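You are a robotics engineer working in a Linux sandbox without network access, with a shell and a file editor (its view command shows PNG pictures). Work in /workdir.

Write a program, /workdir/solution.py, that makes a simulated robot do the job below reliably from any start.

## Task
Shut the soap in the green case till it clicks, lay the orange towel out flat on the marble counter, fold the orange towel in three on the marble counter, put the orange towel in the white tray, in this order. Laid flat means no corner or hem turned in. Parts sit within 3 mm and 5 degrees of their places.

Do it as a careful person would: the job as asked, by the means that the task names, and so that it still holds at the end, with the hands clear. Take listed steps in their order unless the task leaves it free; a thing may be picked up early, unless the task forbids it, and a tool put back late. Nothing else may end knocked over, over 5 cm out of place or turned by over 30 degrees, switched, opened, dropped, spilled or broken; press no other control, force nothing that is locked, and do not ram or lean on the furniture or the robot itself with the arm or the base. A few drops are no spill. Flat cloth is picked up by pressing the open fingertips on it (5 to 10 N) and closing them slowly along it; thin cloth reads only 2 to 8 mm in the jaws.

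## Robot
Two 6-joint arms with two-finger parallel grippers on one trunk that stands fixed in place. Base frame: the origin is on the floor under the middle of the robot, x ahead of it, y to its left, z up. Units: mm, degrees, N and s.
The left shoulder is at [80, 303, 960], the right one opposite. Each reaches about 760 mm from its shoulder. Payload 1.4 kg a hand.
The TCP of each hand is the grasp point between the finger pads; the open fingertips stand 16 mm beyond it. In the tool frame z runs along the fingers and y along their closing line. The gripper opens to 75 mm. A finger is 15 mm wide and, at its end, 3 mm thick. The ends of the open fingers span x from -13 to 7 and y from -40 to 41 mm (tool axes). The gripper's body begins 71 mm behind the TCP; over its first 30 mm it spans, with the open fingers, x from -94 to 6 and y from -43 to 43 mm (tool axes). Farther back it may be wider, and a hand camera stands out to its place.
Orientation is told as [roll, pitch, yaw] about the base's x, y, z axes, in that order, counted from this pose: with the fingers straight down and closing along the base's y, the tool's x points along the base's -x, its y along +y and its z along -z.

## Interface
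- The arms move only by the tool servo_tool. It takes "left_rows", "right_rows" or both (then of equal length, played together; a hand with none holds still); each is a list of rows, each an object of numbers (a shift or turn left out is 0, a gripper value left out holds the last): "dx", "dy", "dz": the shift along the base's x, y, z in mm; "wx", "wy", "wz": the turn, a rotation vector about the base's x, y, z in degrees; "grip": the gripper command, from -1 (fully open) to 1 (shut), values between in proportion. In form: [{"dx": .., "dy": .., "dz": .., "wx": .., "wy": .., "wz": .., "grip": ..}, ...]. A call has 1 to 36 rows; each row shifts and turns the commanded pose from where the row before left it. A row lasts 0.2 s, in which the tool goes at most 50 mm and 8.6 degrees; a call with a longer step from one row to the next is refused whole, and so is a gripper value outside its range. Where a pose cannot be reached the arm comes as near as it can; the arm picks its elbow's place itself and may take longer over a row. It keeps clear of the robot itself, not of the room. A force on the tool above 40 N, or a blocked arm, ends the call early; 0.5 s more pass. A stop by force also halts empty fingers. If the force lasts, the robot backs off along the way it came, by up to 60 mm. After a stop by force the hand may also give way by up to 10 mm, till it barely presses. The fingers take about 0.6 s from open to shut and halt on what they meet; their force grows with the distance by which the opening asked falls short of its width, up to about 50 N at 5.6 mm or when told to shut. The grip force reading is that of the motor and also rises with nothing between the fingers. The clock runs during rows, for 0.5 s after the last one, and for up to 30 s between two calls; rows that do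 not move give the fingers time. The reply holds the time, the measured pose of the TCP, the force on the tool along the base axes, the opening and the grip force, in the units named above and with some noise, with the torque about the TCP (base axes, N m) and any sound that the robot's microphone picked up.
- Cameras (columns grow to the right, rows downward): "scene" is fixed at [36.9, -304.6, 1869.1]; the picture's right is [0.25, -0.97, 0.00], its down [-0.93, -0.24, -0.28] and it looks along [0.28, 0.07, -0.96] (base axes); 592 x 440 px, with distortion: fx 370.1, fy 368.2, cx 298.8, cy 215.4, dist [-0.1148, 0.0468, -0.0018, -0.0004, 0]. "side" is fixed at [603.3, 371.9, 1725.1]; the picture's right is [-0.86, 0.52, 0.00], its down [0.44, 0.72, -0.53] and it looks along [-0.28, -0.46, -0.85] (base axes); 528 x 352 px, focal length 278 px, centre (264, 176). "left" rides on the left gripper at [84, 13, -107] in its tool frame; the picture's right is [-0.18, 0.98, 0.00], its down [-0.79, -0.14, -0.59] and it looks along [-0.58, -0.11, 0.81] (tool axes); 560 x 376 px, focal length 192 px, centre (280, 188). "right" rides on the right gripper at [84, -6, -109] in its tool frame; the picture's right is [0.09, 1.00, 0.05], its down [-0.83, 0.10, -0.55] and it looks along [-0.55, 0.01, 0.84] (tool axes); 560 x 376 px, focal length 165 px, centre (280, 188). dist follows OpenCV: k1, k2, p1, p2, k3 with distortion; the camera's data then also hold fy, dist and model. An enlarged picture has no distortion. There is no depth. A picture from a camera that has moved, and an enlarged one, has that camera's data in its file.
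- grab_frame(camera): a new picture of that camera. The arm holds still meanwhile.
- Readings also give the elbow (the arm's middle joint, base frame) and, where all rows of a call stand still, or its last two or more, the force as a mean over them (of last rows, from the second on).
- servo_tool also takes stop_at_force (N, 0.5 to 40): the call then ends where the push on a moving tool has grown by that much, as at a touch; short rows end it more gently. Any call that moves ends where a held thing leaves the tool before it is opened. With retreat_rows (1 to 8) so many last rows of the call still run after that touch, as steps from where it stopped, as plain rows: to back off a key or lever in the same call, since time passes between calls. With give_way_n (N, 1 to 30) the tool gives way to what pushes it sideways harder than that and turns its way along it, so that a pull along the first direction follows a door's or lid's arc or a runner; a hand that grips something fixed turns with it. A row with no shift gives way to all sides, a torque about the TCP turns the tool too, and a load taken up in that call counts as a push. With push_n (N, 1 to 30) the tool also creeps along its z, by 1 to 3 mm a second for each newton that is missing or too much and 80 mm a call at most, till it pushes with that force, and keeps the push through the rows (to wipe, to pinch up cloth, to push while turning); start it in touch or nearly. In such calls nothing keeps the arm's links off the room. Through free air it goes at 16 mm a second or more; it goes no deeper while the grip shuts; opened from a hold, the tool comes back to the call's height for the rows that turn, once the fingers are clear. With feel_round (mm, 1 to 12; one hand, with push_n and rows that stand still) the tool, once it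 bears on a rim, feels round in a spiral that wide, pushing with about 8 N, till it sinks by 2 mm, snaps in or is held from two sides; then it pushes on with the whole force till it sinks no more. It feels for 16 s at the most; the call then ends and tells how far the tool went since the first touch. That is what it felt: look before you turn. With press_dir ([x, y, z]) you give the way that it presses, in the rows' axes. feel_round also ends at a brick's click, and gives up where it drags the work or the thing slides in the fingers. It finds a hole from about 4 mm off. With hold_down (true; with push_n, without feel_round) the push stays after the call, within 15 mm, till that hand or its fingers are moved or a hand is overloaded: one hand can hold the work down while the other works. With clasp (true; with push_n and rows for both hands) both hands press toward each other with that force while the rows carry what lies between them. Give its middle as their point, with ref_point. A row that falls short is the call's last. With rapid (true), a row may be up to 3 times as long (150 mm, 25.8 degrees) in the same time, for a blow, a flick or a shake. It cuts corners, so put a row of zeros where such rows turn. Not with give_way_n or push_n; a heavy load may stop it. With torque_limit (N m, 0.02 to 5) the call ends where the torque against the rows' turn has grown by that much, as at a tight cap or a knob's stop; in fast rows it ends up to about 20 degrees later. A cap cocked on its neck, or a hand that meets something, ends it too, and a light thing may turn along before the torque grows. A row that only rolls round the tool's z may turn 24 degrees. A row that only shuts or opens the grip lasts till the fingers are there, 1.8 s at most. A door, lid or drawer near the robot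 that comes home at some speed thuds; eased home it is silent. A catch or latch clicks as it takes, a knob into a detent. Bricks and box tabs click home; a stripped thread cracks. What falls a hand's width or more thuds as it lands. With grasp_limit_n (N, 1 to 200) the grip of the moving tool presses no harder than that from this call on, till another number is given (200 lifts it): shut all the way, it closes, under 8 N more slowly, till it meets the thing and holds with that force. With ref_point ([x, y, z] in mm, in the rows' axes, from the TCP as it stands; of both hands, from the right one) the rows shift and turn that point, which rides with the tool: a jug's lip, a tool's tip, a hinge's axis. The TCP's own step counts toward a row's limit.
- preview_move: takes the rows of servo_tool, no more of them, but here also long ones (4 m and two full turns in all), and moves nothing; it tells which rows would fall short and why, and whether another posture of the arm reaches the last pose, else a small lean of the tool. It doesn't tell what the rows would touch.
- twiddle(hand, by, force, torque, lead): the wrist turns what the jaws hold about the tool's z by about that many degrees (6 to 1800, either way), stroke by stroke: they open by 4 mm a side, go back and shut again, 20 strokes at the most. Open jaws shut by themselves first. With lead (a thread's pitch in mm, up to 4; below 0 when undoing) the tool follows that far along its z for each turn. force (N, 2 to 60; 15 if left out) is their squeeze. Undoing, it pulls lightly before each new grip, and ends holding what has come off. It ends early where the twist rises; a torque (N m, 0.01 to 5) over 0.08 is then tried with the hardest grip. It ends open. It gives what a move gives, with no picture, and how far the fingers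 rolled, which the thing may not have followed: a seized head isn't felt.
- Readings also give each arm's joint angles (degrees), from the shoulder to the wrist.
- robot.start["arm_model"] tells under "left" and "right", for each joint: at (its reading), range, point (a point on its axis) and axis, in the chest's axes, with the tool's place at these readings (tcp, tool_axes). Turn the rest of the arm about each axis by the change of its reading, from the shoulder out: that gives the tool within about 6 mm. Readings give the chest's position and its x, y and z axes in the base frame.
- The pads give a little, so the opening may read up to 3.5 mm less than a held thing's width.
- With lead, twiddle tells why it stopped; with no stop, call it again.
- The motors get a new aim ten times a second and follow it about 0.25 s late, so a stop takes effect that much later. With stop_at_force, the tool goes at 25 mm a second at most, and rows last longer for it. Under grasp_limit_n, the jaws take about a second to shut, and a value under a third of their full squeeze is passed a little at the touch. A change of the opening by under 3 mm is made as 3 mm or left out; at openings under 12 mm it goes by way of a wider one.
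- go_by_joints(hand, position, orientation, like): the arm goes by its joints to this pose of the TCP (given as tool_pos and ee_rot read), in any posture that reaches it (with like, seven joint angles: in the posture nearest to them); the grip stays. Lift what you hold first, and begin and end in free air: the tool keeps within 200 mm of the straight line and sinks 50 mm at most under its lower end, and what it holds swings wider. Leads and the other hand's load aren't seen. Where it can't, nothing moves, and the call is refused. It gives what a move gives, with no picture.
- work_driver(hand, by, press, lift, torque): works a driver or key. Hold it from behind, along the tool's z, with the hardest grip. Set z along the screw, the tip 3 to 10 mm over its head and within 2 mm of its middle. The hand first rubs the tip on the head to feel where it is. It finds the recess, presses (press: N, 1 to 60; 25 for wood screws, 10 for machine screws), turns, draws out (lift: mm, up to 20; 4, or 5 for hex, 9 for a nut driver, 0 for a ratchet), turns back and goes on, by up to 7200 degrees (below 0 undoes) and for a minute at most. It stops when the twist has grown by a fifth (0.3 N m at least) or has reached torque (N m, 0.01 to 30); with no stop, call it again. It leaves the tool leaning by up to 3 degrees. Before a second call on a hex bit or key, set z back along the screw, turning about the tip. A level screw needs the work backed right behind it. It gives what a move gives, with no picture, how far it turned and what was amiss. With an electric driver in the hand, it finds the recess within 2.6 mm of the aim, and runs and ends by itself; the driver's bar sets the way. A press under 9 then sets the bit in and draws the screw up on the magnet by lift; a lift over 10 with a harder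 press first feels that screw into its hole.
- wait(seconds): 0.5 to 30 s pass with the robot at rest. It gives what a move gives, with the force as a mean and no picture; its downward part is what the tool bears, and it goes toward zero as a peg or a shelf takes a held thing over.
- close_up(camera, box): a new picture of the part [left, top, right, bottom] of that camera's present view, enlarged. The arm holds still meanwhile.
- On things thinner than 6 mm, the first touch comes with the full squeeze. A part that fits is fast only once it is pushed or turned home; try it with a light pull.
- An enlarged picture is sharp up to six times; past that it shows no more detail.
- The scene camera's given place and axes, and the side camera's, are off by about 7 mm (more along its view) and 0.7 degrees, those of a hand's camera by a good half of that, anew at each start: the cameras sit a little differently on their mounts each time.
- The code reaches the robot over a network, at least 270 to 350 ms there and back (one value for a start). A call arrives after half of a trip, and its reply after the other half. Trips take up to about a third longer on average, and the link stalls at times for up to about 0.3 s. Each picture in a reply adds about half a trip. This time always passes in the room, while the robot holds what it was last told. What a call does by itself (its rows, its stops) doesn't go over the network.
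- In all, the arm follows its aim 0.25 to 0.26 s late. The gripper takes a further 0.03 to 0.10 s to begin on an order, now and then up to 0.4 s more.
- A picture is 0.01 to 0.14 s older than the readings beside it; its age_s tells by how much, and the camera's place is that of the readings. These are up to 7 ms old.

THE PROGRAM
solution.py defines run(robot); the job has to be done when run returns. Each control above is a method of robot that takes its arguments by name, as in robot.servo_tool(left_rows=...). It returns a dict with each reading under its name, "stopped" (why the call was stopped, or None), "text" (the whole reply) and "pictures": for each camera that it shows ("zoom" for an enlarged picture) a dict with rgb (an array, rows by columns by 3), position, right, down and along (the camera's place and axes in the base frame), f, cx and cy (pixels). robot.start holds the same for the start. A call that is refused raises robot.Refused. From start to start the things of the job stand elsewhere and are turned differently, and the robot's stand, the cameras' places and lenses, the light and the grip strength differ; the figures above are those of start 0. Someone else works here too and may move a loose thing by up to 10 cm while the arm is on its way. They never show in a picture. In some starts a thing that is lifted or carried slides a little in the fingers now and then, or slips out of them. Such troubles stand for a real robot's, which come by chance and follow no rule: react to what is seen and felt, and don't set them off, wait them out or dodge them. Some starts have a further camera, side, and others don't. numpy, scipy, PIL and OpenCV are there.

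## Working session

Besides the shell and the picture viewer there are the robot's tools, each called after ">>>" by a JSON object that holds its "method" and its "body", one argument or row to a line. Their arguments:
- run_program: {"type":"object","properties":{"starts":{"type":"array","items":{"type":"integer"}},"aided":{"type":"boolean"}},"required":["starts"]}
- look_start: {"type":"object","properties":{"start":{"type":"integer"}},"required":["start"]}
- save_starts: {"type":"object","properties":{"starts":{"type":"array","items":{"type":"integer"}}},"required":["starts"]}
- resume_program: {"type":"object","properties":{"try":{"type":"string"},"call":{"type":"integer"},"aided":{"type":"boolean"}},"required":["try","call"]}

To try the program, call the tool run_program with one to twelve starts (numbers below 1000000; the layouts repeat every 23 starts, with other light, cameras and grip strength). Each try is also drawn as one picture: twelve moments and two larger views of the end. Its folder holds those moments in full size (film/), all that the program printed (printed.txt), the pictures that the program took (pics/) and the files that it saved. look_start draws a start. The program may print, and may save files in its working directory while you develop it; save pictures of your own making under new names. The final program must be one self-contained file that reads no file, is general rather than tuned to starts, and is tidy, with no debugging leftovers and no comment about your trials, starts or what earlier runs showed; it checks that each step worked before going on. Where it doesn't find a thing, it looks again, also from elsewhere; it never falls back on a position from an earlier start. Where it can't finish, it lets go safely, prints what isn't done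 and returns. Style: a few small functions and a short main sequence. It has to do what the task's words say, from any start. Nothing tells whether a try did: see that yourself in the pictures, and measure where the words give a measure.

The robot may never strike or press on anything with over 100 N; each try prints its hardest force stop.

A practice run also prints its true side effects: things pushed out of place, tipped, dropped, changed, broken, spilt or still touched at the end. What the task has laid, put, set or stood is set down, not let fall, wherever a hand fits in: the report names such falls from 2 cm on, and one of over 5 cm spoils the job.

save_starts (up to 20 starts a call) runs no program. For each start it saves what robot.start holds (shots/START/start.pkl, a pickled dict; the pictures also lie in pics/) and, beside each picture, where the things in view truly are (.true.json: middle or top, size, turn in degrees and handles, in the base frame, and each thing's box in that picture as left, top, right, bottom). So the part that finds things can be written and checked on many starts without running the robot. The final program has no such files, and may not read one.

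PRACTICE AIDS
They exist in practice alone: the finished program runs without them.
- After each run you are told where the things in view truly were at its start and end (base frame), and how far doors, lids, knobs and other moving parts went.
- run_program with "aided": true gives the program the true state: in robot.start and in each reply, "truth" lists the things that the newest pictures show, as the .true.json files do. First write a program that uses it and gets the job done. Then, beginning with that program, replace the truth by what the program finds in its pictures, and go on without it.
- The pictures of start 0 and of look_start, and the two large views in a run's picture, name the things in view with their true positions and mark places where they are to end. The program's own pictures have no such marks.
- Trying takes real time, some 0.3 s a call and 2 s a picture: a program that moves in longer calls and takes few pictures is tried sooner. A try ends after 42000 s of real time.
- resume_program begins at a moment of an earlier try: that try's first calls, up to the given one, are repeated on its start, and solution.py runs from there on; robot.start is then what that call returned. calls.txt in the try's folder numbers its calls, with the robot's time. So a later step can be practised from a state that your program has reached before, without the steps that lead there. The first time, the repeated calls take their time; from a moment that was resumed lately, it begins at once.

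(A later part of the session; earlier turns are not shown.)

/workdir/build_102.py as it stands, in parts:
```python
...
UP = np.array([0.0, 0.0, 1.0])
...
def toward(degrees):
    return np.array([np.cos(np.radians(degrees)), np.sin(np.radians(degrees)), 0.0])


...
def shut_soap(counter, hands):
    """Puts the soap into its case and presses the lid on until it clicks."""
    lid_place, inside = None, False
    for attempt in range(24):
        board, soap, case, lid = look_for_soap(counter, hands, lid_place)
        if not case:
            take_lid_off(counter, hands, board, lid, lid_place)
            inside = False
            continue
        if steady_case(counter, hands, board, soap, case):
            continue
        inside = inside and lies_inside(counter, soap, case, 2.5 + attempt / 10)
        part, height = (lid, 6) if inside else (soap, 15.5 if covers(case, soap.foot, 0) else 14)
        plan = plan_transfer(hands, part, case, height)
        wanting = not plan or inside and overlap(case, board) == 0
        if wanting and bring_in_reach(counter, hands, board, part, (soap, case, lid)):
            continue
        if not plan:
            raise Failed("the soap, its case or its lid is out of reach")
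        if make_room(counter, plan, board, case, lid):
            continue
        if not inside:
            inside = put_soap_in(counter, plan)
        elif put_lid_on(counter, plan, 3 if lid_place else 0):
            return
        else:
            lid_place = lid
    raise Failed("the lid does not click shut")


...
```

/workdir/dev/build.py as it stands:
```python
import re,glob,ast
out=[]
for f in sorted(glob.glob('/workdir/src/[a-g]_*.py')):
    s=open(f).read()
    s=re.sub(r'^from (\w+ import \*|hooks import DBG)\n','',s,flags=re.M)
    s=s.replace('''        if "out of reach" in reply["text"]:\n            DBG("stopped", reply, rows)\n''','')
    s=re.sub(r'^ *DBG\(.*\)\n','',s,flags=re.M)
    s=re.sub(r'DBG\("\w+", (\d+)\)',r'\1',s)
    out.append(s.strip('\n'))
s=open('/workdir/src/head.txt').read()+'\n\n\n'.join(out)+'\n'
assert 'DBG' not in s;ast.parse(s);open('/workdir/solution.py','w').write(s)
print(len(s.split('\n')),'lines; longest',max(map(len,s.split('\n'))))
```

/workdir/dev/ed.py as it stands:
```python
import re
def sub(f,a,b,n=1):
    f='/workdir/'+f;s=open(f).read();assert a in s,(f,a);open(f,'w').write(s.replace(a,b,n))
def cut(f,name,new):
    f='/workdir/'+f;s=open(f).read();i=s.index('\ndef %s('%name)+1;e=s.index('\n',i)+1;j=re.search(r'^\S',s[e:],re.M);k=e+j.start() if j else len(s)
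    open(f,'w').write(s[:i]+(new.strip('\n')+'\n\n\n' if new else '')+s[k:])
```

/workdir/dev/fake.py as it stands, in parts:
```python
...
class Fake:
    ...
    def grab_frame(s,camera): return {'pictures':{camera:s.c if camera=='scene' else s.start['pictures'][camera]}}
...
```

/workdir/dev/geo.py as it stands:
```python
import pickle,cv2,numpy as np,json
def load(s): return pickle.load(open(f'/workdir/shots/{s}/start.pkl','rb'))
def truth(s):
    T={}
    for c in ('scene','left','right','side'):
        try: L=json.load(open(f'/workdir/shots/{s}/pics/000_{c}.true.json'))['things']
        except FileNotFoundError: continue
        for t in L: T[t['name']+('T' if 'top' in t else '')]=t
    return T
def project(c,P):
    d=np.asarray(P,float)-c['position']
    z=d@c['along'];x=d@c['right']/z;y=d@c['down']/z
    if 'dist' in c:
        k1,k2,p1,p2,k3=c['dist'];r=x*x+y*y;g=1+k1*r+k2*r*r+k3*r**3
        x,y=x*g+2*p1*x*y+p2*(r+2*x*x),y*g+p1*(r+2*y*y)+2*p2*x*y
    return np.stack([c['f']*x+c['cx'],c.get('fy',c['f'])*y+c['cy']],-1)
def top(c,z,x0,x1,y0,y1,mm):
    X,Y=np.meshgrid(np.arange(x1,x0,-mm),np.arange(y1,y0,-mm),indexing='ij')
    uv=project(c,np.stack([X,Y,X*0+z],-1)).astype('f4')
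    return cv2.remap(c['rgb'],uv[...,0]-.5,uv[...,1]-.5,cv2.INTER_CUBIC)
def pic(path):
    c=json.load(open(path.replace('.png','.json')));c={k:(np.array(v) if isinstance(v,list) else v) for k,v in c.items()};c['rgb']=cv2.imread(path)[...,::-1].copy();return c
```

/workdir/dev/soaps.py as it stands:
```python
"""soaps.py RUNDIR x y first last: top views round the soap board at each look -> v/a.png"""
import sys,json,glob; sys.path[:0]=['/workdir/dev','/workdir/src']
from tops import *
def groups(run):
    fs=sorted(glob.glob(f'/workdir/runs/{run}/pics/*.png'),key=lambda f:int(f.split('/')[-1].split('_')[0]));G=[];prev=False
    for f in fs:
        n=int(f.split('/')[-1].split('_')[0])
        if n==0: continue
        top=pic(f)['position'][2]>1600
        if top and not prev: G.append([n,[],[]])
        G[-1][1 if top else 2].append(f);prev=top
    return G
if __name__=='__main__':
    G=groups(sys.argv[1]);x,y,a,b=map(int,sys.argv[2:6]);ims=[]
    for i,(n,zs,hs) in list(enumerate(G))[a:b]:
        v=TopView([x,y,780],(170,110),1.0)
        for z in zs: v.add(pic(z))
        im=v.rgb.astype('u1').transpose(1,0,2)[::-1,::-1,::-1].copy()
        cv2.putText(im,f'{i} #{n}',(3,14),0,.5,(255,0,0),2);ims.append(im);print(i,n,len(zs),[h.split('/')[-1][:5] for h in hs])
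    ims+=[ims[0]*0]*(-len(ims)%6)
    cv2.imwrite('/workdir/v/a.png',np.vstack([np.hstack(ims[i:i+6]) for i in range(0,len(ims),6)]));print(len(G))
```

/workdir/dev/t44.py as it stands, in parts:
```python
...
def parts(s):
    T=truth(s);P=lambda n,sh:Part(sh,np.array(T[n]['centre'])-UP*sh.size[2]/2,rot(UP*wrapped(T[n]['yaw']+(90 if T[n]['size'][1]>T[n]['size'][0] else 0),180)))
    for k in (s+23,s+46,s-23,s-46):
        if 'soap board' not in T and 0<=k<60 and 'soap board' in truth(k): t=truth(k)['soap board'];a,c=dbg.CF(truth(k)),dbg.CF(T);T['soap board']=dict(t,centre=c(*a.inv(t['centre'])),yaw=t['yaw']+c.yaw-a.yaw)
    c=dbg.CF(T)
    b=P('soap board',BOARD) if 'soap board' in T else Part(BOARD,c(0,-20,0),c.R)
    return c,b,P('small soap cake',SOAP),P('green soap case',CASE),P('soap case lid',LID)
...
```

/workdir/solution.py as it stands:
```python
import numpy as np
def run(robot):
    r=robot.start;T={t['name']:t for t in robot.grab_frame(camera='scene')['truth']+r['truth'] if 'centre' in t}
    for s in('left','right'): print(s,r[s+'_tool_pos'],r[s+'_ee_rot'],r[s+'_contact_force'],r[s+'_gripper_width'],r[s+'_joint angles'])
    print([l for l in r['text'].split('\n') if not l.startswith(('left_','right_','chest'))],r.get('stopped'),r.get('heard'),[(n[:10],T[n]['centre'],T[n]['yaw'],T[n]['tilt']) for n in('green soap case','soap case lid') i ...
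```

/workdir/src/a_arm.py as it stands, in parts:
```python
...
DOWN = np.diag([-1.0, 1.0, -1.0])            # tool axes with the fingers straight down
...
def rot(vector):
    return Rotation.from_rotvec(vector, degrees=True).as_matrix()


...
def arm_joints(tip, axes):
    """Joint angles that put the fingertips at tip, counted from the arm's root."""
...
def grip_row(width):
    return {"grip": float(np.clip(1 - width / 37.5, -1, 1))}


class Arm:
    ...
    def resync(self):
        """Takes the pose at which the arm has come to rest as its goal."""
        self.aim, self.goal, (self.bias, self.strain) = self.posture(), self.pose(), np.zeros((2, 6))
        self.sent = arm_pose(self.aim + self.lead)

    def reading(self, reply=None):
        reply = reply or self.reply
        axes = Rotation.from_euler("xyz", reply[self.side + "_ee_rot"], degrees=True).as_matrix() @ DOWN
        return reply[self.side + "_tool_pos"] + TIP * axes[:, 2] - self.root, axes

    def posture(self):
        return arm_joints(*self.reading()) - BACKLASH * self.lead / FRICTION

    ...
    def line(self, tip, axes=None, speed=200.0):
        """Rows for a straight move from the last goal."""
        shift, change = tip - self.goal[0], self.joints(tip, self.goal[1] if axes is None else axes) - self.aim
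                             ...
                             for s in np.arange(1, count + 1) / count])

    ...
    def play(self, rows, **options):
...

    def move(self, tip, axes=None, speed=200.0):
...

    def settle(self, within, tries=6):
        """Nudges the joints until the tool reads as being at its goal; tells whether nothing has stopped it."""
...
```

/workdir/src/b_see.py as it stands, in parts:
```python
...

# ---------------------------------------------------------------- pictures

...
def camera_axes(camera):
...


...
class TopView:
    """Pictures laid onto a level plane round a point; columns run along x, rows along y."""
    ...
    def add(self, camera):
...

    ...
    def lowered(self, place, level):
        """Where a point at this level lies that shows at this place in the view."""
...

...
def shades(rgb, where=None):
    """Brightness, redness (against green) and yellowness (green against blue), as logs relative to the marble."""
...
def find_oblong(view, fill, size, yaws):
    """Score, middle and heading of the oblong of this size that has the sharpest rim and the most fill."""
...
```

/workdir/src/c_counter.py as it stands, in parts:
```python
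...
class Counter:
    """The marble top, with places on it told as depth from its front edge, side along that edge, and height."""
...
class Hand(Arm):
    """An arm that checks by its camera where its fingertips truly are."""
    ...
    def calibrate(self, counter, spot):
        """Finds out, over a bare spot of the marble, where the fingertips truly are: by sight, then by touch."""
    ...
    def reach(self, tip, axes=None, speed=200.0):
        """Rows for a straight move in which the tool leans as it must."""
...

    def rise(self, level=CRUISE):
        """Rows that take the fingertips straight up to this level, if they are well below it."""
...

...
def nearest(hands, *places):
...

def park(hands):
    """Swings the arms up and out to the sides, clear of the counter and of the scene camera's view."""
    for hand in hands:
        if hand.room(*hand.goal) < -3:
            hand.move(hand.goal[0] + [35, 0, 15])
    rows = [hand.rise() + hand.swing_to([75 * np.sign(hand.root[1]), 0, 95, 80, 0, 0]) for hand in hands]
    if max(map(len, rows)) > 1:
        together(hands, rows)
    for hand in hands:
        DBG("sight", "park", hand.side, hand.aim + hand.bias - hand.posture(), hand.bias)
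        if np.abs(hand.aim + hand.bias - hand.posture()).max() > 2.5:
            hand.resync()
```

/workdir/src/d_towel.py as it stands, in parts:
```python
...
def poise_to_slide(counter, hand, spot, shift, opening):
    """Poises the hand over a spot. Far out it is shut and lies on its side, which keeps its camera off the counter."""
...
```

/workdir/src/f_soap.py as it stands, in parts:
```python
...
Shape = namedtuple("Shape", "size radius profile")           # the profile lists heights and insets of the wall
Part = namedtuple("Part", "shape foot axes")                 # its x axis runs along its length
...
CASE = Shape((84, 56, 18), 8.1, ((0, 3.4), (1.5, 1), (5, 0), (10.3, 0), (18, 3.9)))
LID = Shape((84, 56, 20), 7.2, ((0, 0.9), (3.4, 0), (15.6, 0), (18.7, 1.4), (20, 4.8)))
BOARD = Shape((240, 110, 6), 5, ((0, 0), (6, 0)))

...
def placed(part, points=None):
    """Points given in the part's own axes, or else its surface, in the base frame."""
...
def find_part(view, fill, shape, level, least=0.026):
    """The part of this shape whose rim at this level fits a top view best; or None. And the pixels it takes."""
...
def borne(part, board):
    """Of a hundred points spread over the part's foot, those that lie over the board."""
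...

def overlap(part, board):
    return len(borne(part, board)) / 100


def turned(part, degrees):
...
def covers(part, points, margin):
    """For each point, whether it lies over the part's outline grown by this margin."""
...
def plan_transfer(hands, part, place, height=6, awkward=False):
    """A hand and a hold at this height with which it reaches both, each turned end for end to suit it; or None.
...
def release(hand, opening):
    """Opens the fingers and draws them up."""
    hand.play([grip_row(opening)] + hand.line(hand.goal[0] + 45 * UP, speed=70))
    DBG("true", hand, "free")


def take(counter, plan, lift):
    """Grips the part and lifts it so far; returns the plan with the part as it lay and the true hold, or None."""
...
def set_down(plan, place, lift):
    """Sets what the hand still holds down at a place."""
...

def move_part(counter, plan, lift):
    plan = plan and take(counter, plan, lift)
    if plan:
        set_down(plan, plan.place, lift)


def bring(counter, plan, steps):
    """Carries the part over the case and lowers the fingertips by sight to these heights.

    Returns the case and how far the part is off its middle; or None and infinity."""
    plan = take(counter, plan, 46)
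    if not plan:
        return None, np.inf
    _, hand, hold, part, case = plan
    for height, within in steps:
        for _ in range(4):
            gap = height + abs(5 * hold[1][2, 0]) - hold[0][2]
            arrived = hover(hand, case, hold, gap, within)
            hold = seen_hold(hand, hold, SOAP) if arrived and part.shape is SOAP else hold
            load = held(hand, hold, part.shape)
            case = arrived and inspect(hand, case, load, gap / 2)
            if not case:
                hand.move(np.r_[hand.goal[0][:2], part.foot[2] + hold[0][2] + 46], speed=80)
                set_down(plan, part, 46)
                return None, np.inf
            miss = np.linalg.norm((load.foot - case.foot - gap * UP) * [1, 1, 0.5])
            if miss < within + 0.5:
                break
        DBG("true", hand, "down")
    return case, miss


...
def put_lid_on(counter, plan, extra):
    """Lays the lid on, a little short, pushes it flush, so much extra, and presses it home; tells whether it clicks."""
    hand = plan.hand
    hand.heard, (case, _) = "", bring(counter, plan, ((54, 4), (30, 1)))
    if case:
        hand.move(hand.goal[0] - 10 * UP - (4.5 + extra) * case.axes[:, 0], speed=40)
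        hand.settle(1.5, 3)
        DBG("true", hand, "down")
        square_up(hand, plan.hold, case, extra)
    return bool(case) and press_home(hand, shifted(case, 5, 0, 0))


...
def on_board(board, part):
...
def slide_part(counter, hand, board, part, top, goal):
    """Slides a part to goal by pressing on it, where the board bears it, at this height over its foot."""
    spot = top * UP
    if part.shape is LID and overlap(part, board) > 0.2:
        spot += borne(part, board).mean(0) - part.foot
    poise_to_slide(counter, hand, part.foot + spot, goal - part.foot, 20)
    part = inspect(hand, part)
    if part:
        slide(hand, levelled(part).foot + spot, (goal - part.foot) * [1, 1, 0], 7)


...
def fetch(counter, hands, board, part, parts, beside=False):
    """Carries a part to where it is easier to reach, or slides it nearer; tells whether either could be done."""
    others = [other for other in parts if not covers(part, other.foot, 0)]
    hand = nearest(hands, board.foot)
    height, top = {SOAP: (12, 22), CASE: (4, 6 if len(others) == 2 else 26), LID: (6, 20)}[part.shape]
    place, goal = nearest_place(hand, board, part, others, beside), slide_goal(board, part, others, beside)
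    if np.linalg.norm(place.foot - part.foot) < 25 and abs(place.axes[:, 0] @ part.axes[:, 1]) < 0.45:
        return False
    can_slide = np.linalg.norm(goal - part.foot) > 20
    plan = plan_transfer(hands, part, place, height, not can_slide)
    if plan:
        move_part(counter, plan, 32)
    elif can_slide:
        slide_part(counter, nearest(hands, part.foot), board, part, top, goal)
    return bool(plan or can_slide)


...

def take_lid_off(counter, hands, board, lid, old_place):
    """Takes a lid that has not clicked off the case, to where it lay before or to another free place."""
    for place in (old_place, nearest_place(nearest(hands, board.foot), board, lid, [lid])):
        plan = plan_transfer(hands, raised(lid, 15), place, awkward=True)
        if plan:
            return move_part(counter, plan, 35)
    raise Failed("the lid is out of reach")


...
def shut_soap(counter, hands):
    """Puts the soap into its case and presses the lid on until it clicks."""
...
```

>>> {"method": "resume_program", "body": {
  "try": "102_start165",
  "call": 155,
  "aided": true
}}

```text
start 165: the program ran to its end; ended at 253 s after 1 calls; force stops 0; side effects: soap lid is still touched; picture: runs/105_start165/film.png
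truly, at the start (base frame, mm): green soap case middle [467.0, 38.0, 778.0], turned -2.0 degrees; small soap cake middle [349.0, 50.0, 780.0], turned -125.0 degrees; soap case lid middle [543.0, 27.0, 779.0], turned 173.0 degrees; orange towel middle [483.0, -499.0, 782.0], its own corners [[427.0, -421.0, 766.0], [563.0, -478.0, 766.0], [616.0, -478.0, 804.0], [408.0, -588.0, 766.0]], 31% lying open; marble counter top [431.0, 62.0, 763.0], turned -84.0 degrees; white tray top [434.0, 235.0, 767.0], turned 8.0 degrees; white tray middle [434.0, 235.0, 775.0], turned 8.0 degrees; blue face flannel middle [565.0, 466.0, 768.0], its own corners [[544.0, 375.0, 766.0], [545.0, 376.0, 771.0], [515.0, 541.0, 771.0], [511.0, 540.0, 766.0]], 56% lying open; tablet counting tray middle [613.0, -292.0, 768.0], turned -84.0 degrees; soap board middle [462.0, 40.0, 766.0], turned -2.0 degrees; comb middle [640.0, 284.0, 765.0], turned -79.0 degrees; water jug middle [636.0, 627.0, 830.0], turned 26.0 degrees; medicine cup middle [629.0, -451.0, 783.0], turned 6.0 degrees; crusher lever middle [676.0, 7.0, 907.0], turned to 80.0 degrees (shut 0.0, open 80.0); tablet crusher middle [666.0, -65.0, 796.0], turned -7.0 degrees; denture tablet middle [493.0, 728.0, 769.0], turned 6.0 degrees
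truly, at the end (base frame, mm): green soap case middle [470.0, 39.0, 778.0], turned -3.0 degrees; small soap cake middle [471.0, 39.0, 784.0], turned -2.0 degrees; soap case lid middle [475.0, 45.0, 797.0], turned 178.0 degrees; orange towel middle [483.0, -499.0, 782.0], its own corners [[427.0, -421.0, 766.0], [563.0, -478.0, 766.0], [616.0, -478.0, 804.0], [408.0, -588.0, 766.0]], 31% lying open; marble counter top [431.0, 62.0, 763.0], turned -84.0 degrees; white tray top [434.0, 235.0, 767.0], turned 8.0 degrees; soap board middle [462.0, 40.0, 766.0], turned -2.0 degrees; white tray middle [434.0, 235.0, 775.0], turned 8.0 degrees; tablet crusher middle [666.0, -65.0, 796.0], turned -7.0 degrees; crusher lever middle [676.0, 7.0, 907.0], turned to 80.0 degrees (shut 0.0, open 80.0); top hearing drawer middle [484.0, -149.0, 581.0], slid to 0.0 (shut 0.0, open 380.0); left hearing aid middle [731.0, 134.0, 772.0], turned -52.0 degrees; hearing aid dish middle [745.0, 116.0, 770.0], turned -52.0 degrees; right hearing aid middle [759.0, 98.0, 772.0], turned -52.0 degrees; comb middle [640.0, 284.0, 765.0], turned -79.0 degrees; top tablet drawer middle [442.0, 279.0, 581.0], slid to 0.0 (shut 0.0, open 380.0)
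truly, parts that move: crusher lever turns from 0 (shut) to 80 (open) degrees: 80 at the start, 80 to 80 on the way, 80 at the end; top hearing drawer slides from 0 (shut) to 380 (open) mm: 0 at the start, 0 to 0 on the way, 0 at the end; sunday lid turns from 0 (shut) to 115 (open) degrees: -0 at the start, -0 to -0 on the way, -0 at the end; monday lid turns from 0 (shut) to 115 (open) degrees: -0 at the start, -0 to -0 on the way, -0 at the end; tuesday lid turns from 0 (shut) to 115 (open) degrees: -0 at the start, -0 to -0 on the way, -0 at the end; wednesday lid turns from 0 (shut) to 115 (open) degrees: -0 at the start, -0 to -0 on the way, -0 at the end; top tablet drawer slides from 0 (shut) to 380 (open) mm: 0 at the start, 0 to 0 on the way, 0 at the end
left [121.3, 540.6, 1017.7] [0.1, -5.5, 75.1] [1.3, 3.5, 2.2] 41.4 [-75.6, -0.2, 0.0, 95.5, 79.1, 90.0, -0.5]
right [466.1, 43.3, 800.2] [-5.8, -35.3, 94.3] [-10.4, -6.6, 2.0] 75.0 [35.6, 50.0, 0.0, 77.6, 27.0, 64.0, -50.8]
['time_s: 252.7', "right joints allow a turn about the tool's z of: [170.0, -60.0]"] None None [('green soap', [470.0, 39.0, 778.0], -3.0, 0), ('soap case ', [475.0, 44.0, 797.0], 178.0, 9)]
```

```bash
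cd /workdir/dev && cat > /tmp/r.py <<'E'
import sys; sys.path[:0]=['/workdir/dev','/workdir/src']
from b_see import *
from geo import pic
import json
np.set_printoptions(precision=1,suppress=True)
P='/workdir/runs/102_start165/pics/'
print({k:v for k,v in json.load(open(P+'175_zoom.json')).items() if k not in('right','down','along')})
print({k:v for k,v in json.load(open(P+'147_right.json')).items() if k not in('right','down','along')})
import glob
f=glob.glob('/workdir/runs/105_start165/pics/*right.png');print(f[-3:])
for n in('165','168','175'): print(n,pic(P+n+'_zoom.png')['position'])
for r in('105','103'):
    for g in sorted(glob.glob(f'/workdir/runs/{r}_start165/pics/*.png'))[-3:]: print(g[-26:],pic(g)['position'])
for tcp,e in (([466.1,43.3,800.2],[-5.8,-35.3,94.3]),([463.8,55.1,824.5],[-4.8,-35,93.7])):
    A=Rotation.from_euler('xyz',e,degrees=True).as_matrix()@DOWN; print('cam approx',tcp+A@[84,-6,-109], arm_joints(np.array(tcp)+16*A[:,2]-[60,-300,960],A))
E
python /tmp/r.py; grep -n "put_lid" ../runs/104_start165/spy.txt | tr -s ' ' | sed 's/right joints.*//' | sed -n 12,22p | cut -c1-150
```

```text
{'position': [474.9, -88.1, 862.6], 'f': 587.4, 'cx': 272.5, 'cy': 303.5, 'age_s': 0.112}
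{'position': [543.4, -105.7, 893.7], 'f': 168.4, 'cx': 280.0, 'cy': 188.0, 'age_s': 0.112}
[]
165 [475.4 -93.3 884.9]
168 [476.  -85.9 887.4]
175 [474.9 -88.1 862.6]
tart165/pics/186_scene.png [ 151.7 -374.6 1894.7]
tart165/pics/235_scene.png [ 151.7 -374.6 1894.7]
cam approx [470.9 -88.3 840.7] [35.7 50.  77.6 27.  26.  50.8]
cam approx [469.1 -76.2 865.7] [36.9 49.6 72.3 33.  25.6 49.5]
62:181 r put_lid/settle err [2.9 4.5 7. ] bias [ 0. 1.1 1.1 0.1 -1.4 0.1] F7 w55 ([462, 39, 778], 0) ([465, 39, 797], 0) 
63:182 r put_lid/square_ err [ -4.6 -5.7 -13.7] bias [ 0. 1.1 1.1 0.1 -1.4 0.1] F4 w75 ([462, 39, 778], 0) ([466, 39, 794], 6) 
64:183 r put_lid/square_/hover err [-0.6 -5.9 -6.1] bias [ 0. 1.1 1.1 0.1 -1.4 0.1] F13 w75 ([462, 39, 778], 0) ([466, 39, 794], 6) 
65:184 r put_lid/square_/hover/settle err [-0.5 -3.4 -4.3] bias [ 0.1 1. 0.8 0.1 -1.1 0.2] F5 w75 ([462, 39, 778], 0) ([466, 39, 794], 6) 
66:186 r put_lid/square_/hover/settle err [-1.6 -0.9 -3. ] bias [ 0.1 0.9 0.4 0.1 -0.3 0.1] F2 w75 ([462, 39, 778], 0) ([466, 39, 794], 6) 
67:187 r put_lid/square_/hover/settle err [-0.6 -0.1 -1. ] bias [0. 0.8 0.2 0.2 0.1 0. ] F6 w75 ([462, 39, 778], 0) ([466, 39, 794], 6) 
68:189 r put_lid/square_ err [0.2 0.8 1.5] bias [0. 0.8 0.2 0.2 0.1 0. ] F1 w56 ([462, 39, 778], 0) ([462, 39, 792], 0) 
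69:191 r put_lid/square_/release err [ -3.9 -2.5 -10. ] bias [0. 0.8 0.2 0.2 0.1 0. ] F3 w72 ([462, 39, 778], 0) ([462, 39, 792], 0) 
70:196 r put_lid/square_ err [-3.1 -2. -7.7] bias [0. 0.8 0.2 0.2 0.1 0. ] F3 w21 ([462, 39, 778], 0) ([462, 39, 792], 0) 
71:197 r put_lid/square_/hover err [-4.1 -2.6 -9.9] bias [0. 0.8 0.2 0.2 0.1 0. ] F2 w21 ([462, 39, 778], 0) ([462, 39, 792], 0) 
72:199 r put_lid/square_/hover/settle err [-2.4 -0.5 -3.9] bias [-0. -0.3 0.4 -0.4 0.2 0. ] F5 w21 ([462, 39, 778], 0) ([462, 39, 792], 0) 
```

>>> {"method": "resume_program", "body": {
  "try": "102_start165",
  "call": 171,
  "aided": true
}}

```text
start 165: the program ran to its end; ended at 283 s after 1 calls; force stops 0; side effects: none; picture: runs/106_start165/film.png
truly, at the start (base frame, mm): green soap case middle [467.0, 38.0, 778.0], turned -2.0 degrees; small soap cake middle [349.0, 50.0, 780.0], turned -125.0 degrees; soap case lid middle [543.0, 27.0, 779.0], turned 173.0 degrees; orange towel middle [483.0, -499.0, 782.0], its own corners [[427.0, -421.0, 766.0], [563.0, -478.0, 766.0], [616.0, -478.0, 804.0], [408.0, -588.0, 766.0]], 31% lying open; marble counter top [431.0, 62.0, 763.0], turned -84.0 degrees; white tray top [434.0, 235.0, 767.0], turned 8.0 degrees; white tray middle [434.0, 235.0, 775.0], turned 8.0 degrees; blue face flannel middle [565.0, 466.0, 768.0], its own corners [[544.0, 375.0, 766.0], [545.0, 376.0, 771.0], [515.0, 541.0, 771.0], [511.0, 540.0, 766.0]], 56% lying open; tablet counting tray middle [613.0, -292.0, 768.0], turned -84.0 degrees; soap board middle [462.0, 40.0, 766.0], turned -2.0 degrees; comb middle [640.0, 284.0, 765.0], turned -79.0 degrees; water jug middle [636.0, 627.0, 830.0], turned 26.0 degrees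; medicine cup middle [629.0, -451.0, 783.0], turned 6.0 degrees; crusher lever middle [676.0, 7.0, 907.0], turned to 80.0 degrees (shut 0.0, open 80.0); tablet crusher middle [666.0, -65.0, 796.0], turned -7.0 degrees; denture tablet middle [493.0, 728.0, 769.0], turned 6.0 degrees
truly, at the end (base frame, mm): green soap case middle [470.0, 36.0, 778.0], turned -2.0 degrees; soap case lid middle [480.0, 38.0, 796.0], turned 180.0 degrees; orange towel middle [483.0, -499.0, 782.0], its own corners [[427.0, -421.0, 766.0], [563.0, -478.0, 766.0], [616.0, -478.0, 804.0], [408.0, -588.0, 766.0]], 31% lying open; marble counter top [431.0, 62.0, 763.0], turned -84.0 degrees; white tray top [434.0, 235.0, 767.0], turned 8.0 degrees; soap board middle [462.0, 40.0, 766.0], turned -2.0 degrees; tablet crusher middle [666.0, -65.0, 796.0], turned -7.0 degrees; crusher lever middle [676.0, 7.0, 907.0], turned to 80.0 degrees (shut 0.0, open 80.0); top hearing drawer middle [484.0, -149.0, 581.0], slid to 0.0 (shut 0.0, open 380.0); white tray middle [434.0, 235.0, 775.0], turned 8.0 degrees; tablet counting tray middle [613.0, -292.0, 768.0], turned -84.0 degrees; sunday lid middle [723.0, -197.0, 786.0], turned to -0.0 degrees (shut 0.0, open 115.0); left hearing aid middle [731.0, 134.0, 772.0], turned -52.0 degrees; hearing aid dish middle [745.0, 116.0, 770.0], turned -52.0 degrees; right hearing aid middle [759.0, 98.0, 772.0], turned -52.0 degrees; monday lid middle [726.0, -225.0, 786.0], turned to -0.0 degrees (shut 0.0, open 115.0)
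truly, parts that move: crusher lever turns from 0 (shut) to 80 (open) degrees: 80 at the start, 80 to 80 on the way, 80 at the end; top hearing drawer slides from 0 (shut) to 380 (open) mm: 0 at the start, 0 to 0 on the way, 0 at the end; top tablet drawer slides from 0 (shut) to 380 (open) mm: 0 at the start, 0 to 0 on the way, 0 at the end; sunday lid turns from 0 (shut) to 115 (open) degrees: -0 at the start, -0 to -0 on the way, -0 at the end; monday lid turns from 0 (shut) to 115 (open) degrees: -0 at the start, -0 to -0 on the way, -0 at the end
left [121.3, 540.6, 1017.7] [0.1, -5.5, 75.1] [1.3, 3.8, 2.3] 41.4 [-75.6, -0.2, 0.0, 95.5, 79.1, 90.0, -0.5]
right [460.1, -21.7, 832.2] [-2.8, -33.8, 92.3] [-0.5, -1.4, -0.9] 20.2 [29.4, 41.2, 0.0, 84.6, 34.6, 61.8, -57.1]
['time_s: 282.0', "right joints allow a turn about the tool's z of: [180.0, -60.0]"] None None [('green soap', [470.0, 36.0, 778.0], -2.0, 0), ('soap case ', [480.0, 38.0, 796.0], 180.0, 8)]
```

>>> {"method": "resume_program", "body": {
  "try": "102_start165",
  "call": 170,
  "aided": true
}}

```text
start 165: the program ran to its end; ended at 281 s after 1 calls; force stops 0; side effects: none; picture: runs/107_start165/film.png
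truly, at the start (base frame, mm): green soap case middle [467.0, 38.0, 778.0], turned -2.0 degrees; small soap cake middle [349.0, 50.0, 780.0], turned -125.0 degrees; soap case lid middle [543.0, 27.0, 779.0], turned 173.0 degrees; orange towel middle [483.0, -499.0, 782.0], its own corners [[427.0, -421.0, 766.0], [563.0, -478.0, 766.0], [616.0, -478.0, 804.0], [408.0, -588.0, 766.0]], 31% lying open; marble counter top [431.0, 62.0, 763.0], turned -84.0 degrees; white tray top [434.0, 235.0, 767.0], turned 8.0 degrees; white tray middle [434.0, 235.0, 775.0], turned 8.0 degrees; blue face flannel middle [565.0, 466.0, 768.0], its own corners [[544.0, 375.0, 766.0], [545.0, 376.0, 771.0], [515.0, 541.0, 771.0], [511.0, 540.0, 766.0]], 56% lying open; tablet counting tray middle [613.0, -292.0, 768.0], turned -84.0 degrees; soap board middle [462.0, 40.0, 766.0], turned -2.0 degrees; comb middle [640.0, 284.0, 765.0], turned -79.0 degrees; water jug middle [636.0, 627.0, 830.0], turned 26.0 degrees; medicine cup middle [629.0, -451.0, 783.0], turned 6.0 degrees; crusher lever middle [676.0, 7.0, 907.0], turned to 80.0 degrees (shut 0.0, open 80.0); tablet crusher middle [666.0, -65.0, 796.0], turned -7.0 degrees; denture tablet middle [493.0, 728.0, 769.0], turned 6.0 degrees
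truly, at the end (base frame, mm): green soap case middle [470.0, 36.0, 778.0], turned -2.0 degrees; small soap cake middle [473.0, 38.0, 784.0], turned -2.0 degrees; soap case lid middle [480.0, 38.0, 796.0], turned 180.0 degrees; orange towel middle [483.0, -499.0, 782.0], its own corners [[427.0, -421.0, 766.0], [563.0, -478.0, 766.0], [616.0, -478.0, 804.0], [408.0, -588.0, 766.0]], 31% lying open; marble counter top [431.0, 62.0, 763.0], turned -84.0 degrees; white tray top [434.0, 235.0, 767.0], turned 8.0 degrees; soap board middle [462.0, 40.0, 766.0], turned -2.0 degrees; tablet crusher middle [666.0, -65.0, 796.0], turned -7.0 degrees; crusher lever middle [676.0, 7.0, 907.0], turned to 80.0 degrees (shut 0.0, open 80.0); top hearing drawer middle [484.0, -149.0, 581.0], slid to 0.0 (shut 0.0, open 380.0); white tray middle [434.0, 235.0, 775.0], turned 8.0 degrees; tablet counting tray middle [613.0, -292.0, 768.0], turned -84.0 degrees; sunday lid middle [723.0, -197.0, 786.0], turned to -0.0 degrees (shut 0.0, open 115.0); left hearing aid middle [731.0, 134.0, 772.0], turned -52.0 degrees; hearing aid dish middle [745.0, 116.0, 770.0], turned -52.0 degrees; monday lid middle [726.0, -225.0, 786.0], turned to -0.0 degrees (shut 0.0, open 115.0)
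truly, parts that move: crusher lever turns from 0 (shut) to 80 (open) degrees: 80 at the start, 80 to 80 on the way, 80 at the end; top hearing drawer slides from 0 (shut) to 380 (open) mm: 0 at the start, 0 to 0 on the way, 0 at the end; top tablet drawer slides from 0 (shut) to 380 (open) mm: 0 at the start, 0 to 0 on the way, 0 at the end; sunday lid turns from 0 (shut) to 115 (open) degrees: -0 at the start, -0 to -0 on the way, -0 at the end; monday lid turns from 0 (shut) to 115 (open) degrees: -0 at the start, -0 to -0 on the way, -0 at the end
left [121.3, 540.6, 1017.7] [0.1, -5.5, 75.1] [1.3, 3.8, 2.3] 41.4 [-75.6, -0.2, 0.0, 95.5, 79.1, 90.0, -0.5]
right [460.6, -22.6, 832.2] [-2.8, -33.8, 92.2] [0.3, -0.8, -0.8] 20.2 [29.2, 41.2, 0.0, 84.6, 34.6, 61.8, -57.1]
['time_s: 280.7', "right joints allow a turn about the tool's z of: [180.0, -60.0]"] None None [('green soap', [470.0, 36.0, 778.0], -2.0, 0), ('soap case ', [480.0, 38.0, 796.0], 180.0, 8)]
```

```bash
cd /workdir/dev && cp ../build_102.py ../solution.py && cat > /tmp/r.py <<'E'
import sys; sys.path[:0]=['/workdir/dev','/workdir/src']
from b_see import *
from geo import pic
import glob,pickle
np.set_printoptions(precision=1,suppress=True)
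P='/workdir/runs/102_start165/pics/'
s=pickle.load(open('/workdir/shots/165/start.pkl','rb'));c=s['pictures']['right']
A=Rotation.from_euler('xyz',s['right_ee_rot'],degrees=True).as_matrix()@DOWN
M=A.T@camera_axes(c);seat=(np.array(c['position'])-s['right_tool_pos'])@A
def rep(n,tip,A): print(n,'tip',tip,'joints',arm_joints(tip-[60,-300,960],A))
for n in('165','168','175'):
    c=pic(P+n+'_zoom.png');A=camera_axes(c)@M.T;tip=c['position']-A@seat+16*A[:,2];rep('pic'+n,tip,A)
w=toward(88)
for n,tcp,e,g in ((155,[466.1,43.3,800.2],[-5.8,-35.3,94.3],-25*UP),(171,[460.1,-21.7,832.2],[-2.8,-33.8,92.3],21*UP-68*w),(200,[463.8,55.1,824.5],[-4.8,-35,93.7],5*w)):
    B=Rotation.from_euler('xyz',e,degrees=True).as_matrix()@DOWN;t=np.array(tcp)+16*B[:,2]
    print(n,'tip err',t-tip-g,'joint err',arm_joints(t-[60,-300,960],B)-arm_joints(tip+g-[60,-300,960],A))
E
```

```text
(no output)
```

>>> {"method": "save_starts", "body": {
  "starts": [165]
}}

```text
shots/165: start.pkl, pics/000_scene.true.json, pics/000_right.true.json, pics/000_left.true.json, pics/000_side.true.json
```

```bash
cd /workdir/dev && python /tmp/r.py
```

```text
pic165 tip [471.   51.6 834.7] joints [35.6 45.6 74.4 33.4 25.  49.8]
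pic168 tip [469.4  58.7 836.7] joints [36.3 46.6 72.1 35.  25.  50. ]
pic175 tip [469.4  56.7 812.4] joints [36.1 47.9 75.6 30.  25.  49.6]
155 tip err [-2.4 -4.1 -0.2] joint err [-0.5 -0.2  0.1  1.1  1.   1.2]
171 tip err [ -6.5  -1.5 -14.5] joint err [ 0.1  2.9 -2.4  3.3  0.3  0.5]
200 tip err [-5.1  2.6 -1. ] joint err [ 0.3  1.  -2.   2.6  0.8  0.3]
```

```bash
cd /workdir && cp -r src src_bak9
cd dev && python - <<'E'
from ed import *
import os; os.chdir('/workdir')
sub('src/a_arm.py','''    def reading(self, reply=None):''','''    def recheck(self):
        """In free air, starts afresh from the present pose if that is not where the arm was sent."""
        if np.abs(self.aim + self.bias - self.posture()).max() > 2:
            self.resync()

    def reading(self, reply=None):''')
sub('src/c_counter.py','''        if np.abs(hand.aim + hand.bias - hand.posture()).max() > 2.5:
            hand.resync()
''','''        hand.recheck()
''')
sub('src/f_soap.py','''    hand.play([grip_row(opening)] + hand.line(hand.goal[0] + 45 * UP, speed=70))
''','''    hand.play([grip_row(opening)] + hand.line(hand.goal[0] + 45 * UP, speed=70))
    hand.recheck()
''')
sub('src/f_soap.py','''        hand.move(hand.goal[0] - 10 * UP - (4.5 + extra) * case.axes[:, 0], speed=40)
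        hand.settle(1.5, 3)
''','''        if not (hand.move(hand.goal[0] - 10 * UP - (4.5 + extra) * case.axes[:, 0], speed=40) and hand.settle(1.5, 3)):
            release(hand, 75)
''')
sub('src/f_soap.py','''        spot += borne(part, board).mean(0) - part.foot
''','''        spot += placed(board, np.clip(on_board(board, part), [-112, -47, -9], [112, 47, 9])) - part.foot
''')
cut('src/f_soap.py','borne','')
cut('src/f_soap.py','overlap','''def overlap(part, board):
    """The share of the part's foot that lies over the board."""
    return covers(board, placed(part, np.mgrid[-4.5:5, -4.5:5, :1].reshape(3, -1).T / 9.5 * part.shape.size), 0).mean()
''')
sub('src/f_soap.py','''    plan = plan_transfer(hands, part, place, height, not can_slide)
''','''    may_tip = part.shape is LID and 0.15 < overlap(part, board) < 0.75
    plan = plan_transfer(hands, part, place, height, may_tip or not can_slide)
''')
sub('src/f_soap.py','''BOARD = Shape(''','''LID_ON_EDGE = Shape((84, 20, 56), 5, ((0, 0), (56, 0)))
BOARD = Shape(''')
E
cd /workdir; grep -n "borne" src/*.py dev/hooks.py; sed -n 97,124p src/f_soap.py; cat > /tmp/e.py <<'E'
import sys; sys.path[:0]=['/workdir/dev','/workdir/src']
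from soaps import *
from f_soap import *
G=groups('102_start165')
for i in (5,8,9,11):
    v=TopView([440,30,780],230,1.0)
    for z in G[i][1][:4]: v.add(pic(z))
    bright,red,yellow=shades(v.rgb,v.seen);green=(red<-.15)&(yellow>-.05)&(v.points[...,0]>(495 if i==5 else 460))
    for size in((84,56),(84,20)):
        sc,mid,yaw=find_oblong(v,green,size,np.arange(-90,90,3));p=Part(Shape((*size,1),0,0),mid,rot(UP*yaw))
        print(i,size,'%.3f'%sc,v.lowered(mid,780 if size[1]>30 else 825).round(),yaw,'fill %.2f'%green[covers(p,v.points,0)].mean())
E
cd dev; python /tmp/e.py
```

```text
def find_parts(counter, view):
    """The board, the soap, the case and the lid in a top view, with None for those that do not show."""
    bright, red, yellow = shades(view.rgb, view.seen)
    relief, level = blur(np.abs(blur(bright, 1) - blur(bright, 3)), 1), counter.origin[2]
    over = counter.behind_edge(view)
    green = over & (red < -0.15) & (yellow > -0.05)
    cream = over & (bright > -0.3) & (np.abs(red + yellow - 0.1) < 0.25) & (red > -0.1)
    soap, soapy = find_part(view, cream / (1 + (relief / 0.03)**2), SOAP, level + 24)
    wood = np.where(grown(green | soapy, 2), 0.7, np.clip(16 * (red + yellow) * over - 2, -2, 1))
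    (board, _), parts = find_part(view, wood, BOARD, level + 4, 0.012), {SOAP: soap}
    for _ in range(2):
        whole = ndimage.binary_fill_holes(green | grown(soapy, 3) & grown(green, 8))
        part, inside = find_part(view, whole, LID, level + 15)
        if part:
            shape, green = CASE if relief[grown(inside, -5)].mean() > 0.018 else LID, green & ~grown(inside, 2)
            parts.setdefault(shape, part._replace(shape=shape))
    for part in filter(None, parts.values()):
        part.foot[2] = level + BOARD.size[2] * (min(2 * overlap(part, board), 1)**0.4 if board else 1)
    DBG("parts", counter, view, parts, board)
    return board, parts[SOAP], parts.get(CASE), parts.get(LID)


def overlap(part, board):
    """The share of the part's foot that lies over the board."""
    return covers(board, placed(part, np.mgrid[-4.5:5, -4.5:5, :1].reshape(3, -1).T / 9.5 * part.shape.size), 0).mean()


def turned(part, degrees):
5 (84, 56) 0.056 [565.  19. 780.] 84 fill 1.00
5 (84, 20) 0.034 [532.   4. 825.] 84 fill 1.00
8 (84, 56) 0.054 [584.  15. 780.] 81 fill 1.00
8 (84, 20) 0.035 [550.   1. 825.] 81 fill 1.00
9 (84, 56) 0.021 [568.   7. 780.] 78 fill 0.52
9 (84, 20) 0.053 [553.  14. 825.] 78 fill 1.00
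11 (84, 56) 0.021 [568.   7. 780.] 78 fill 0.52
11 (84, 20) 0.053 [553.  14. 825.] 78 fill 1.00
```

```bash
cd /workdir/dev && python - <<'E'
from ed import *
import os; os.chdir('/workdir')
sub('src/f_soap.py','''        if part:
            shape, green = CASE''','''        if part and whole[inside].mean() > 0.75:
            shape, green = CASE''')
sub('src/f_soap.py','''    for part in filter(None, parts.values()):
''','''    if LID not in parts:
        parts[LID], _ = find_part(view, green, LID_ON_EDGE, level + 60, 0.04)
    for part in filter(None, parts.values()):
''')
sub('src/f_soap.py','''def take_lid_off(''','''def topple(counter, hand, lid):
    """Pushes a lid that stands on its edge over, against the way in which things are slid."""
    way = lid.axes[:, 1] * np.sign(lid.axes[:, 1] @ toward(counter.yaw + 30))
    start = lid.foot - 32 * way + 42 * UP
    poise_to_slide(counter, hand, start, 54 * way, 0)
    hand.play(hand.reach(start, speed=80) + hand.reach(start + 54 * way, speed=30) + hand.rise())


def take_lid_off(''')
sub('src/f_soap.py','''        if not case:
            take_lid_off(''','''        if lid.shape is LID_ON_EDGE:
            topple(counter, nearest(hands, lid.foot), lid)
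            continue
        if not case:
            take_lid_off(''')
E
cd /workdir; python dev/build.py; cat > dev/fresh_tail.py <<'E'

def run(robot):
    np.set_printoptions(precision=1, suppress=True)
    robot.start['pictures'] = {c: robot.grab_frame(camera=c)['pictures'][c] for c in ('scene', 'left', 'right')}
    hands = Hand(robot, "left"), Hand(robot, "right")
    counter = Counter(robot, hands)
    for hand in hands:
        calibrate(counter, hand)
    def logged(name):
        f = globals()[name]
        def g(*a):
            out = f(*a); T = {t['name']: t for t in robot.grab_frame(camera='scene')['truth'] if 'centre' in t}
            print(name, *[(np.int32(T[n]['centre']).tolist(), T[n]['tilt']) for n in ('soap case lid',) if n in T]); return out
        globals()[name] = g
    for name in ('topple', 'slide_part', 'move_part', 'put_lid_on', 'put_soap_in'): logged(name)
    try: shut_soap(counter, hands); print('click')
    except Failed as e: print(e)
E
sed -i 's/for attempt in range(24)/for attempt in range(9)/' solution.py; cat dev/fresh_tail.py >> solution.py
```

```text
1768 lines; longest 120
```

>>> {"method": "resume_program", "body": {
  "try": "102_start165",
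  "call": 320,
  "aided": true
}}

```text
start 165: the program ran to its end; ended at 1073 s after 255 calls; force stops 1, the hardest at 40 N; side effects: none; picture: runs/109_start165/film.png
truly, at the start (base frame, mm): green soap case middle [467.0, 38.0, 778.0], turned -2.0 degrees; small soap cake middle [349.0, 50.0, 780.0], turned -125.0 degrees; soap case lid middle [543.0, 27.0, 779.0], turned 173.0 degrees; orange towel middle [483.0, -499.0, 782.0], its own corners [[427.0, -421.0, 766.0], [563.0, -478.0, 766.0], [616.0, -478.0, 804.0], [408.0, -588.0, 766.0]], 31% lying open; marble counter top [431.0, 62.0, 763.0], turned -84.0 degrees; white tray top [434.0, 235.0, 767.0], turned 8.0 degrees; white tray middle [434.0, 235.0, 775.0], turned 8.0 degrees; blue face flannel middle [565.0, 466.0, 768.0], its own corners [[544.0, 375.0, 766.0], [545.0, 376.0, 771.0], [515.0, 541.0, 771.0], [511.0, 540.0, 766.0]], 56% lying open; tablet counting tray middle [613.0, -292.0, 768.0], turned -84.0 degrees; soap board middle [462.0, 40.0, 766.0], turned -2.0 degrees; comb middle [640.0, 284.0, 765.0], turned -79.0 degrees; water jug middle [636.0, 627.0, 830.0], turned 26.0 degrees; medicine cup middle [629.0, -451.0, 783.0], turned 6.0 degrees; crusher lever middle [676.0, 7.0, 907.0], turned to 80.0 degrees (shut 0.0, open 80.0); tablet crusher middle [666.0, -65.0, 796.0], turned -7.0 degrees; denture tablet middle [493.0, 728.0, 769.0], turned 6.0 degrees
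truly, at the end (base frame, mm): green soap case middle [389.0, 56.0, 778.0], turned 53.0 degrees; small soap cake middle [390.0, 55.0, 784.0], turned 54.0 degrees; soap case lid middle [625.0, -53.0, 773.0], turned 174.0 degrees; orange towel middle [483.0, -499.0, 782.0], its own corners [[427.0, -421.0, 766.0], [563.0, -478.0, 766.0], [616.0, -478.0, 804.0], [408.0, -588.0, 766.0]], 31% lying open; marble counter top [431.0, 62.0, 763.0], turned -84.0 degrees; white tray top [434.0, 235.0, 767.0], turned 8.0 degrees; tablet crusher middle [690.0, -69.0, 796.0], turned -6.0 degrees; crusher lever middle [698.0, 4.0, 907.0], turned to 80.0 degrees (shut 0.0, open 80.0); sunday lid middle [723.0, -197.0, 786.0], turned to -0.0 degrees (shut 0.0, open 115.0); soap board middle [465.0, 41.0, 766.0], turned -2.0 degrees; rechargeable battery middle [806.0, -2.0, 788.0], turned 6.0 degrees; monday lid middle [726.0, -225.0, 786.0], turned to -0.0 degrees (shut 0.0, open 115.0); rechargeable battery middle [803.0, 28.0, 788.0], turned 6.0 degrees; right hearing aid middle [759.0, 98.0, 772.0], turned -52.0 degrees; hearing aid dish middle [745.0, 116.0, 770.0], turned -52.0 degrees; left hearing aid middle [731.0, 134.0, 772.0], turned -52.0 degrees
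truly, parts that move: crusher lever turns from 0 (shut) to 80 (open) degrees: 80 at the start, 80 to 80 on the way, 80 at the end; top hearing drawer slides from 0 (shut) to 380 (open) mm: 0 at the start, 0 to 0 on the way, 0 at the end; top tablet drawer slides from 0 (shut) to 380 (open) mm: 0 at the start, 0 to 0 on the way, 0 at the end; sunday lid turns from 0 (shut) to 115 (open) degrees: -0 at the start, -0 to -0 on the way, -0 at the end; monday lid turns from 0 (shut) to 115 (open) degrees: -0 at the start, -0 to -0 on the way, -0 at the end; tuesday lid turns from 0 (shut) to 115 (open) degrees: -0 at the start, -0 to -0 on the way, -0 at the end; wednesday lid turns from 0 (shut) to 115 (open) degrees: -0 at the start, -0 to -0 on the way, -0 at the end; hearing aid dryer start button slides from 0 (shut) to 3 (open) mm: -0 at the start, -0 to -0 on the way, -0 at the end
topple ([599, 16, 776], 6)
put_soap_in ([599, 16, 776], 6)
slide_part ([603, -40, 776], 7)
slide_part ([603, -43, 776], 7)
slide_part ([616, -49, 773], 0)
slide_part ([617, -54, 773], 0)
slide_part ([619, -55, 773], 0)
slide_part ([620, -57, 773], 0)
move_part ([625, -53, 773], 0)
the lid does not click shut
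```

```bash
cd /workdir/dev && python - <<'E'
from ed import *
import os; os.chdir('/workdir')
sub('src/f_soap.py','''    may_tip = part.shape is LID and 0.15 < overlap(part, board) < 0.75
    plan = plan_transfer(hands, part, place, height, may_tip or not can_slide)
    if plan:
        move_part(counter, plan, 32)
    elif can_slide:
        slide_part(''','''    plan = plan_transfer(hands, part, place, height, not can_slide or part.shape is LID and overlap(part, board) < 0.75)
    if not move_part(counter, plan, 32) and can_slide:
        park(hands)
        slide_part(''')
cut('src/f_soap.py','move_part','''def move_part(counter, plan, lift):
    """Carries a part to its place, if there is a plan for that; tells whether the hand has got hold of it."""
    plan = plan and take(counter, plan, lift)
    if plan:
        set_down(plan, plan.place, lift)
    return bool(plan)
''')
E
cd /workdir; python dev/build.py; sed -i 's/for attempt in range(24)/for attempt in range(9)/' solution.py; cat dev/fresh_tail.py >> solution.py
```

```text
1768 lines; longest 120
```

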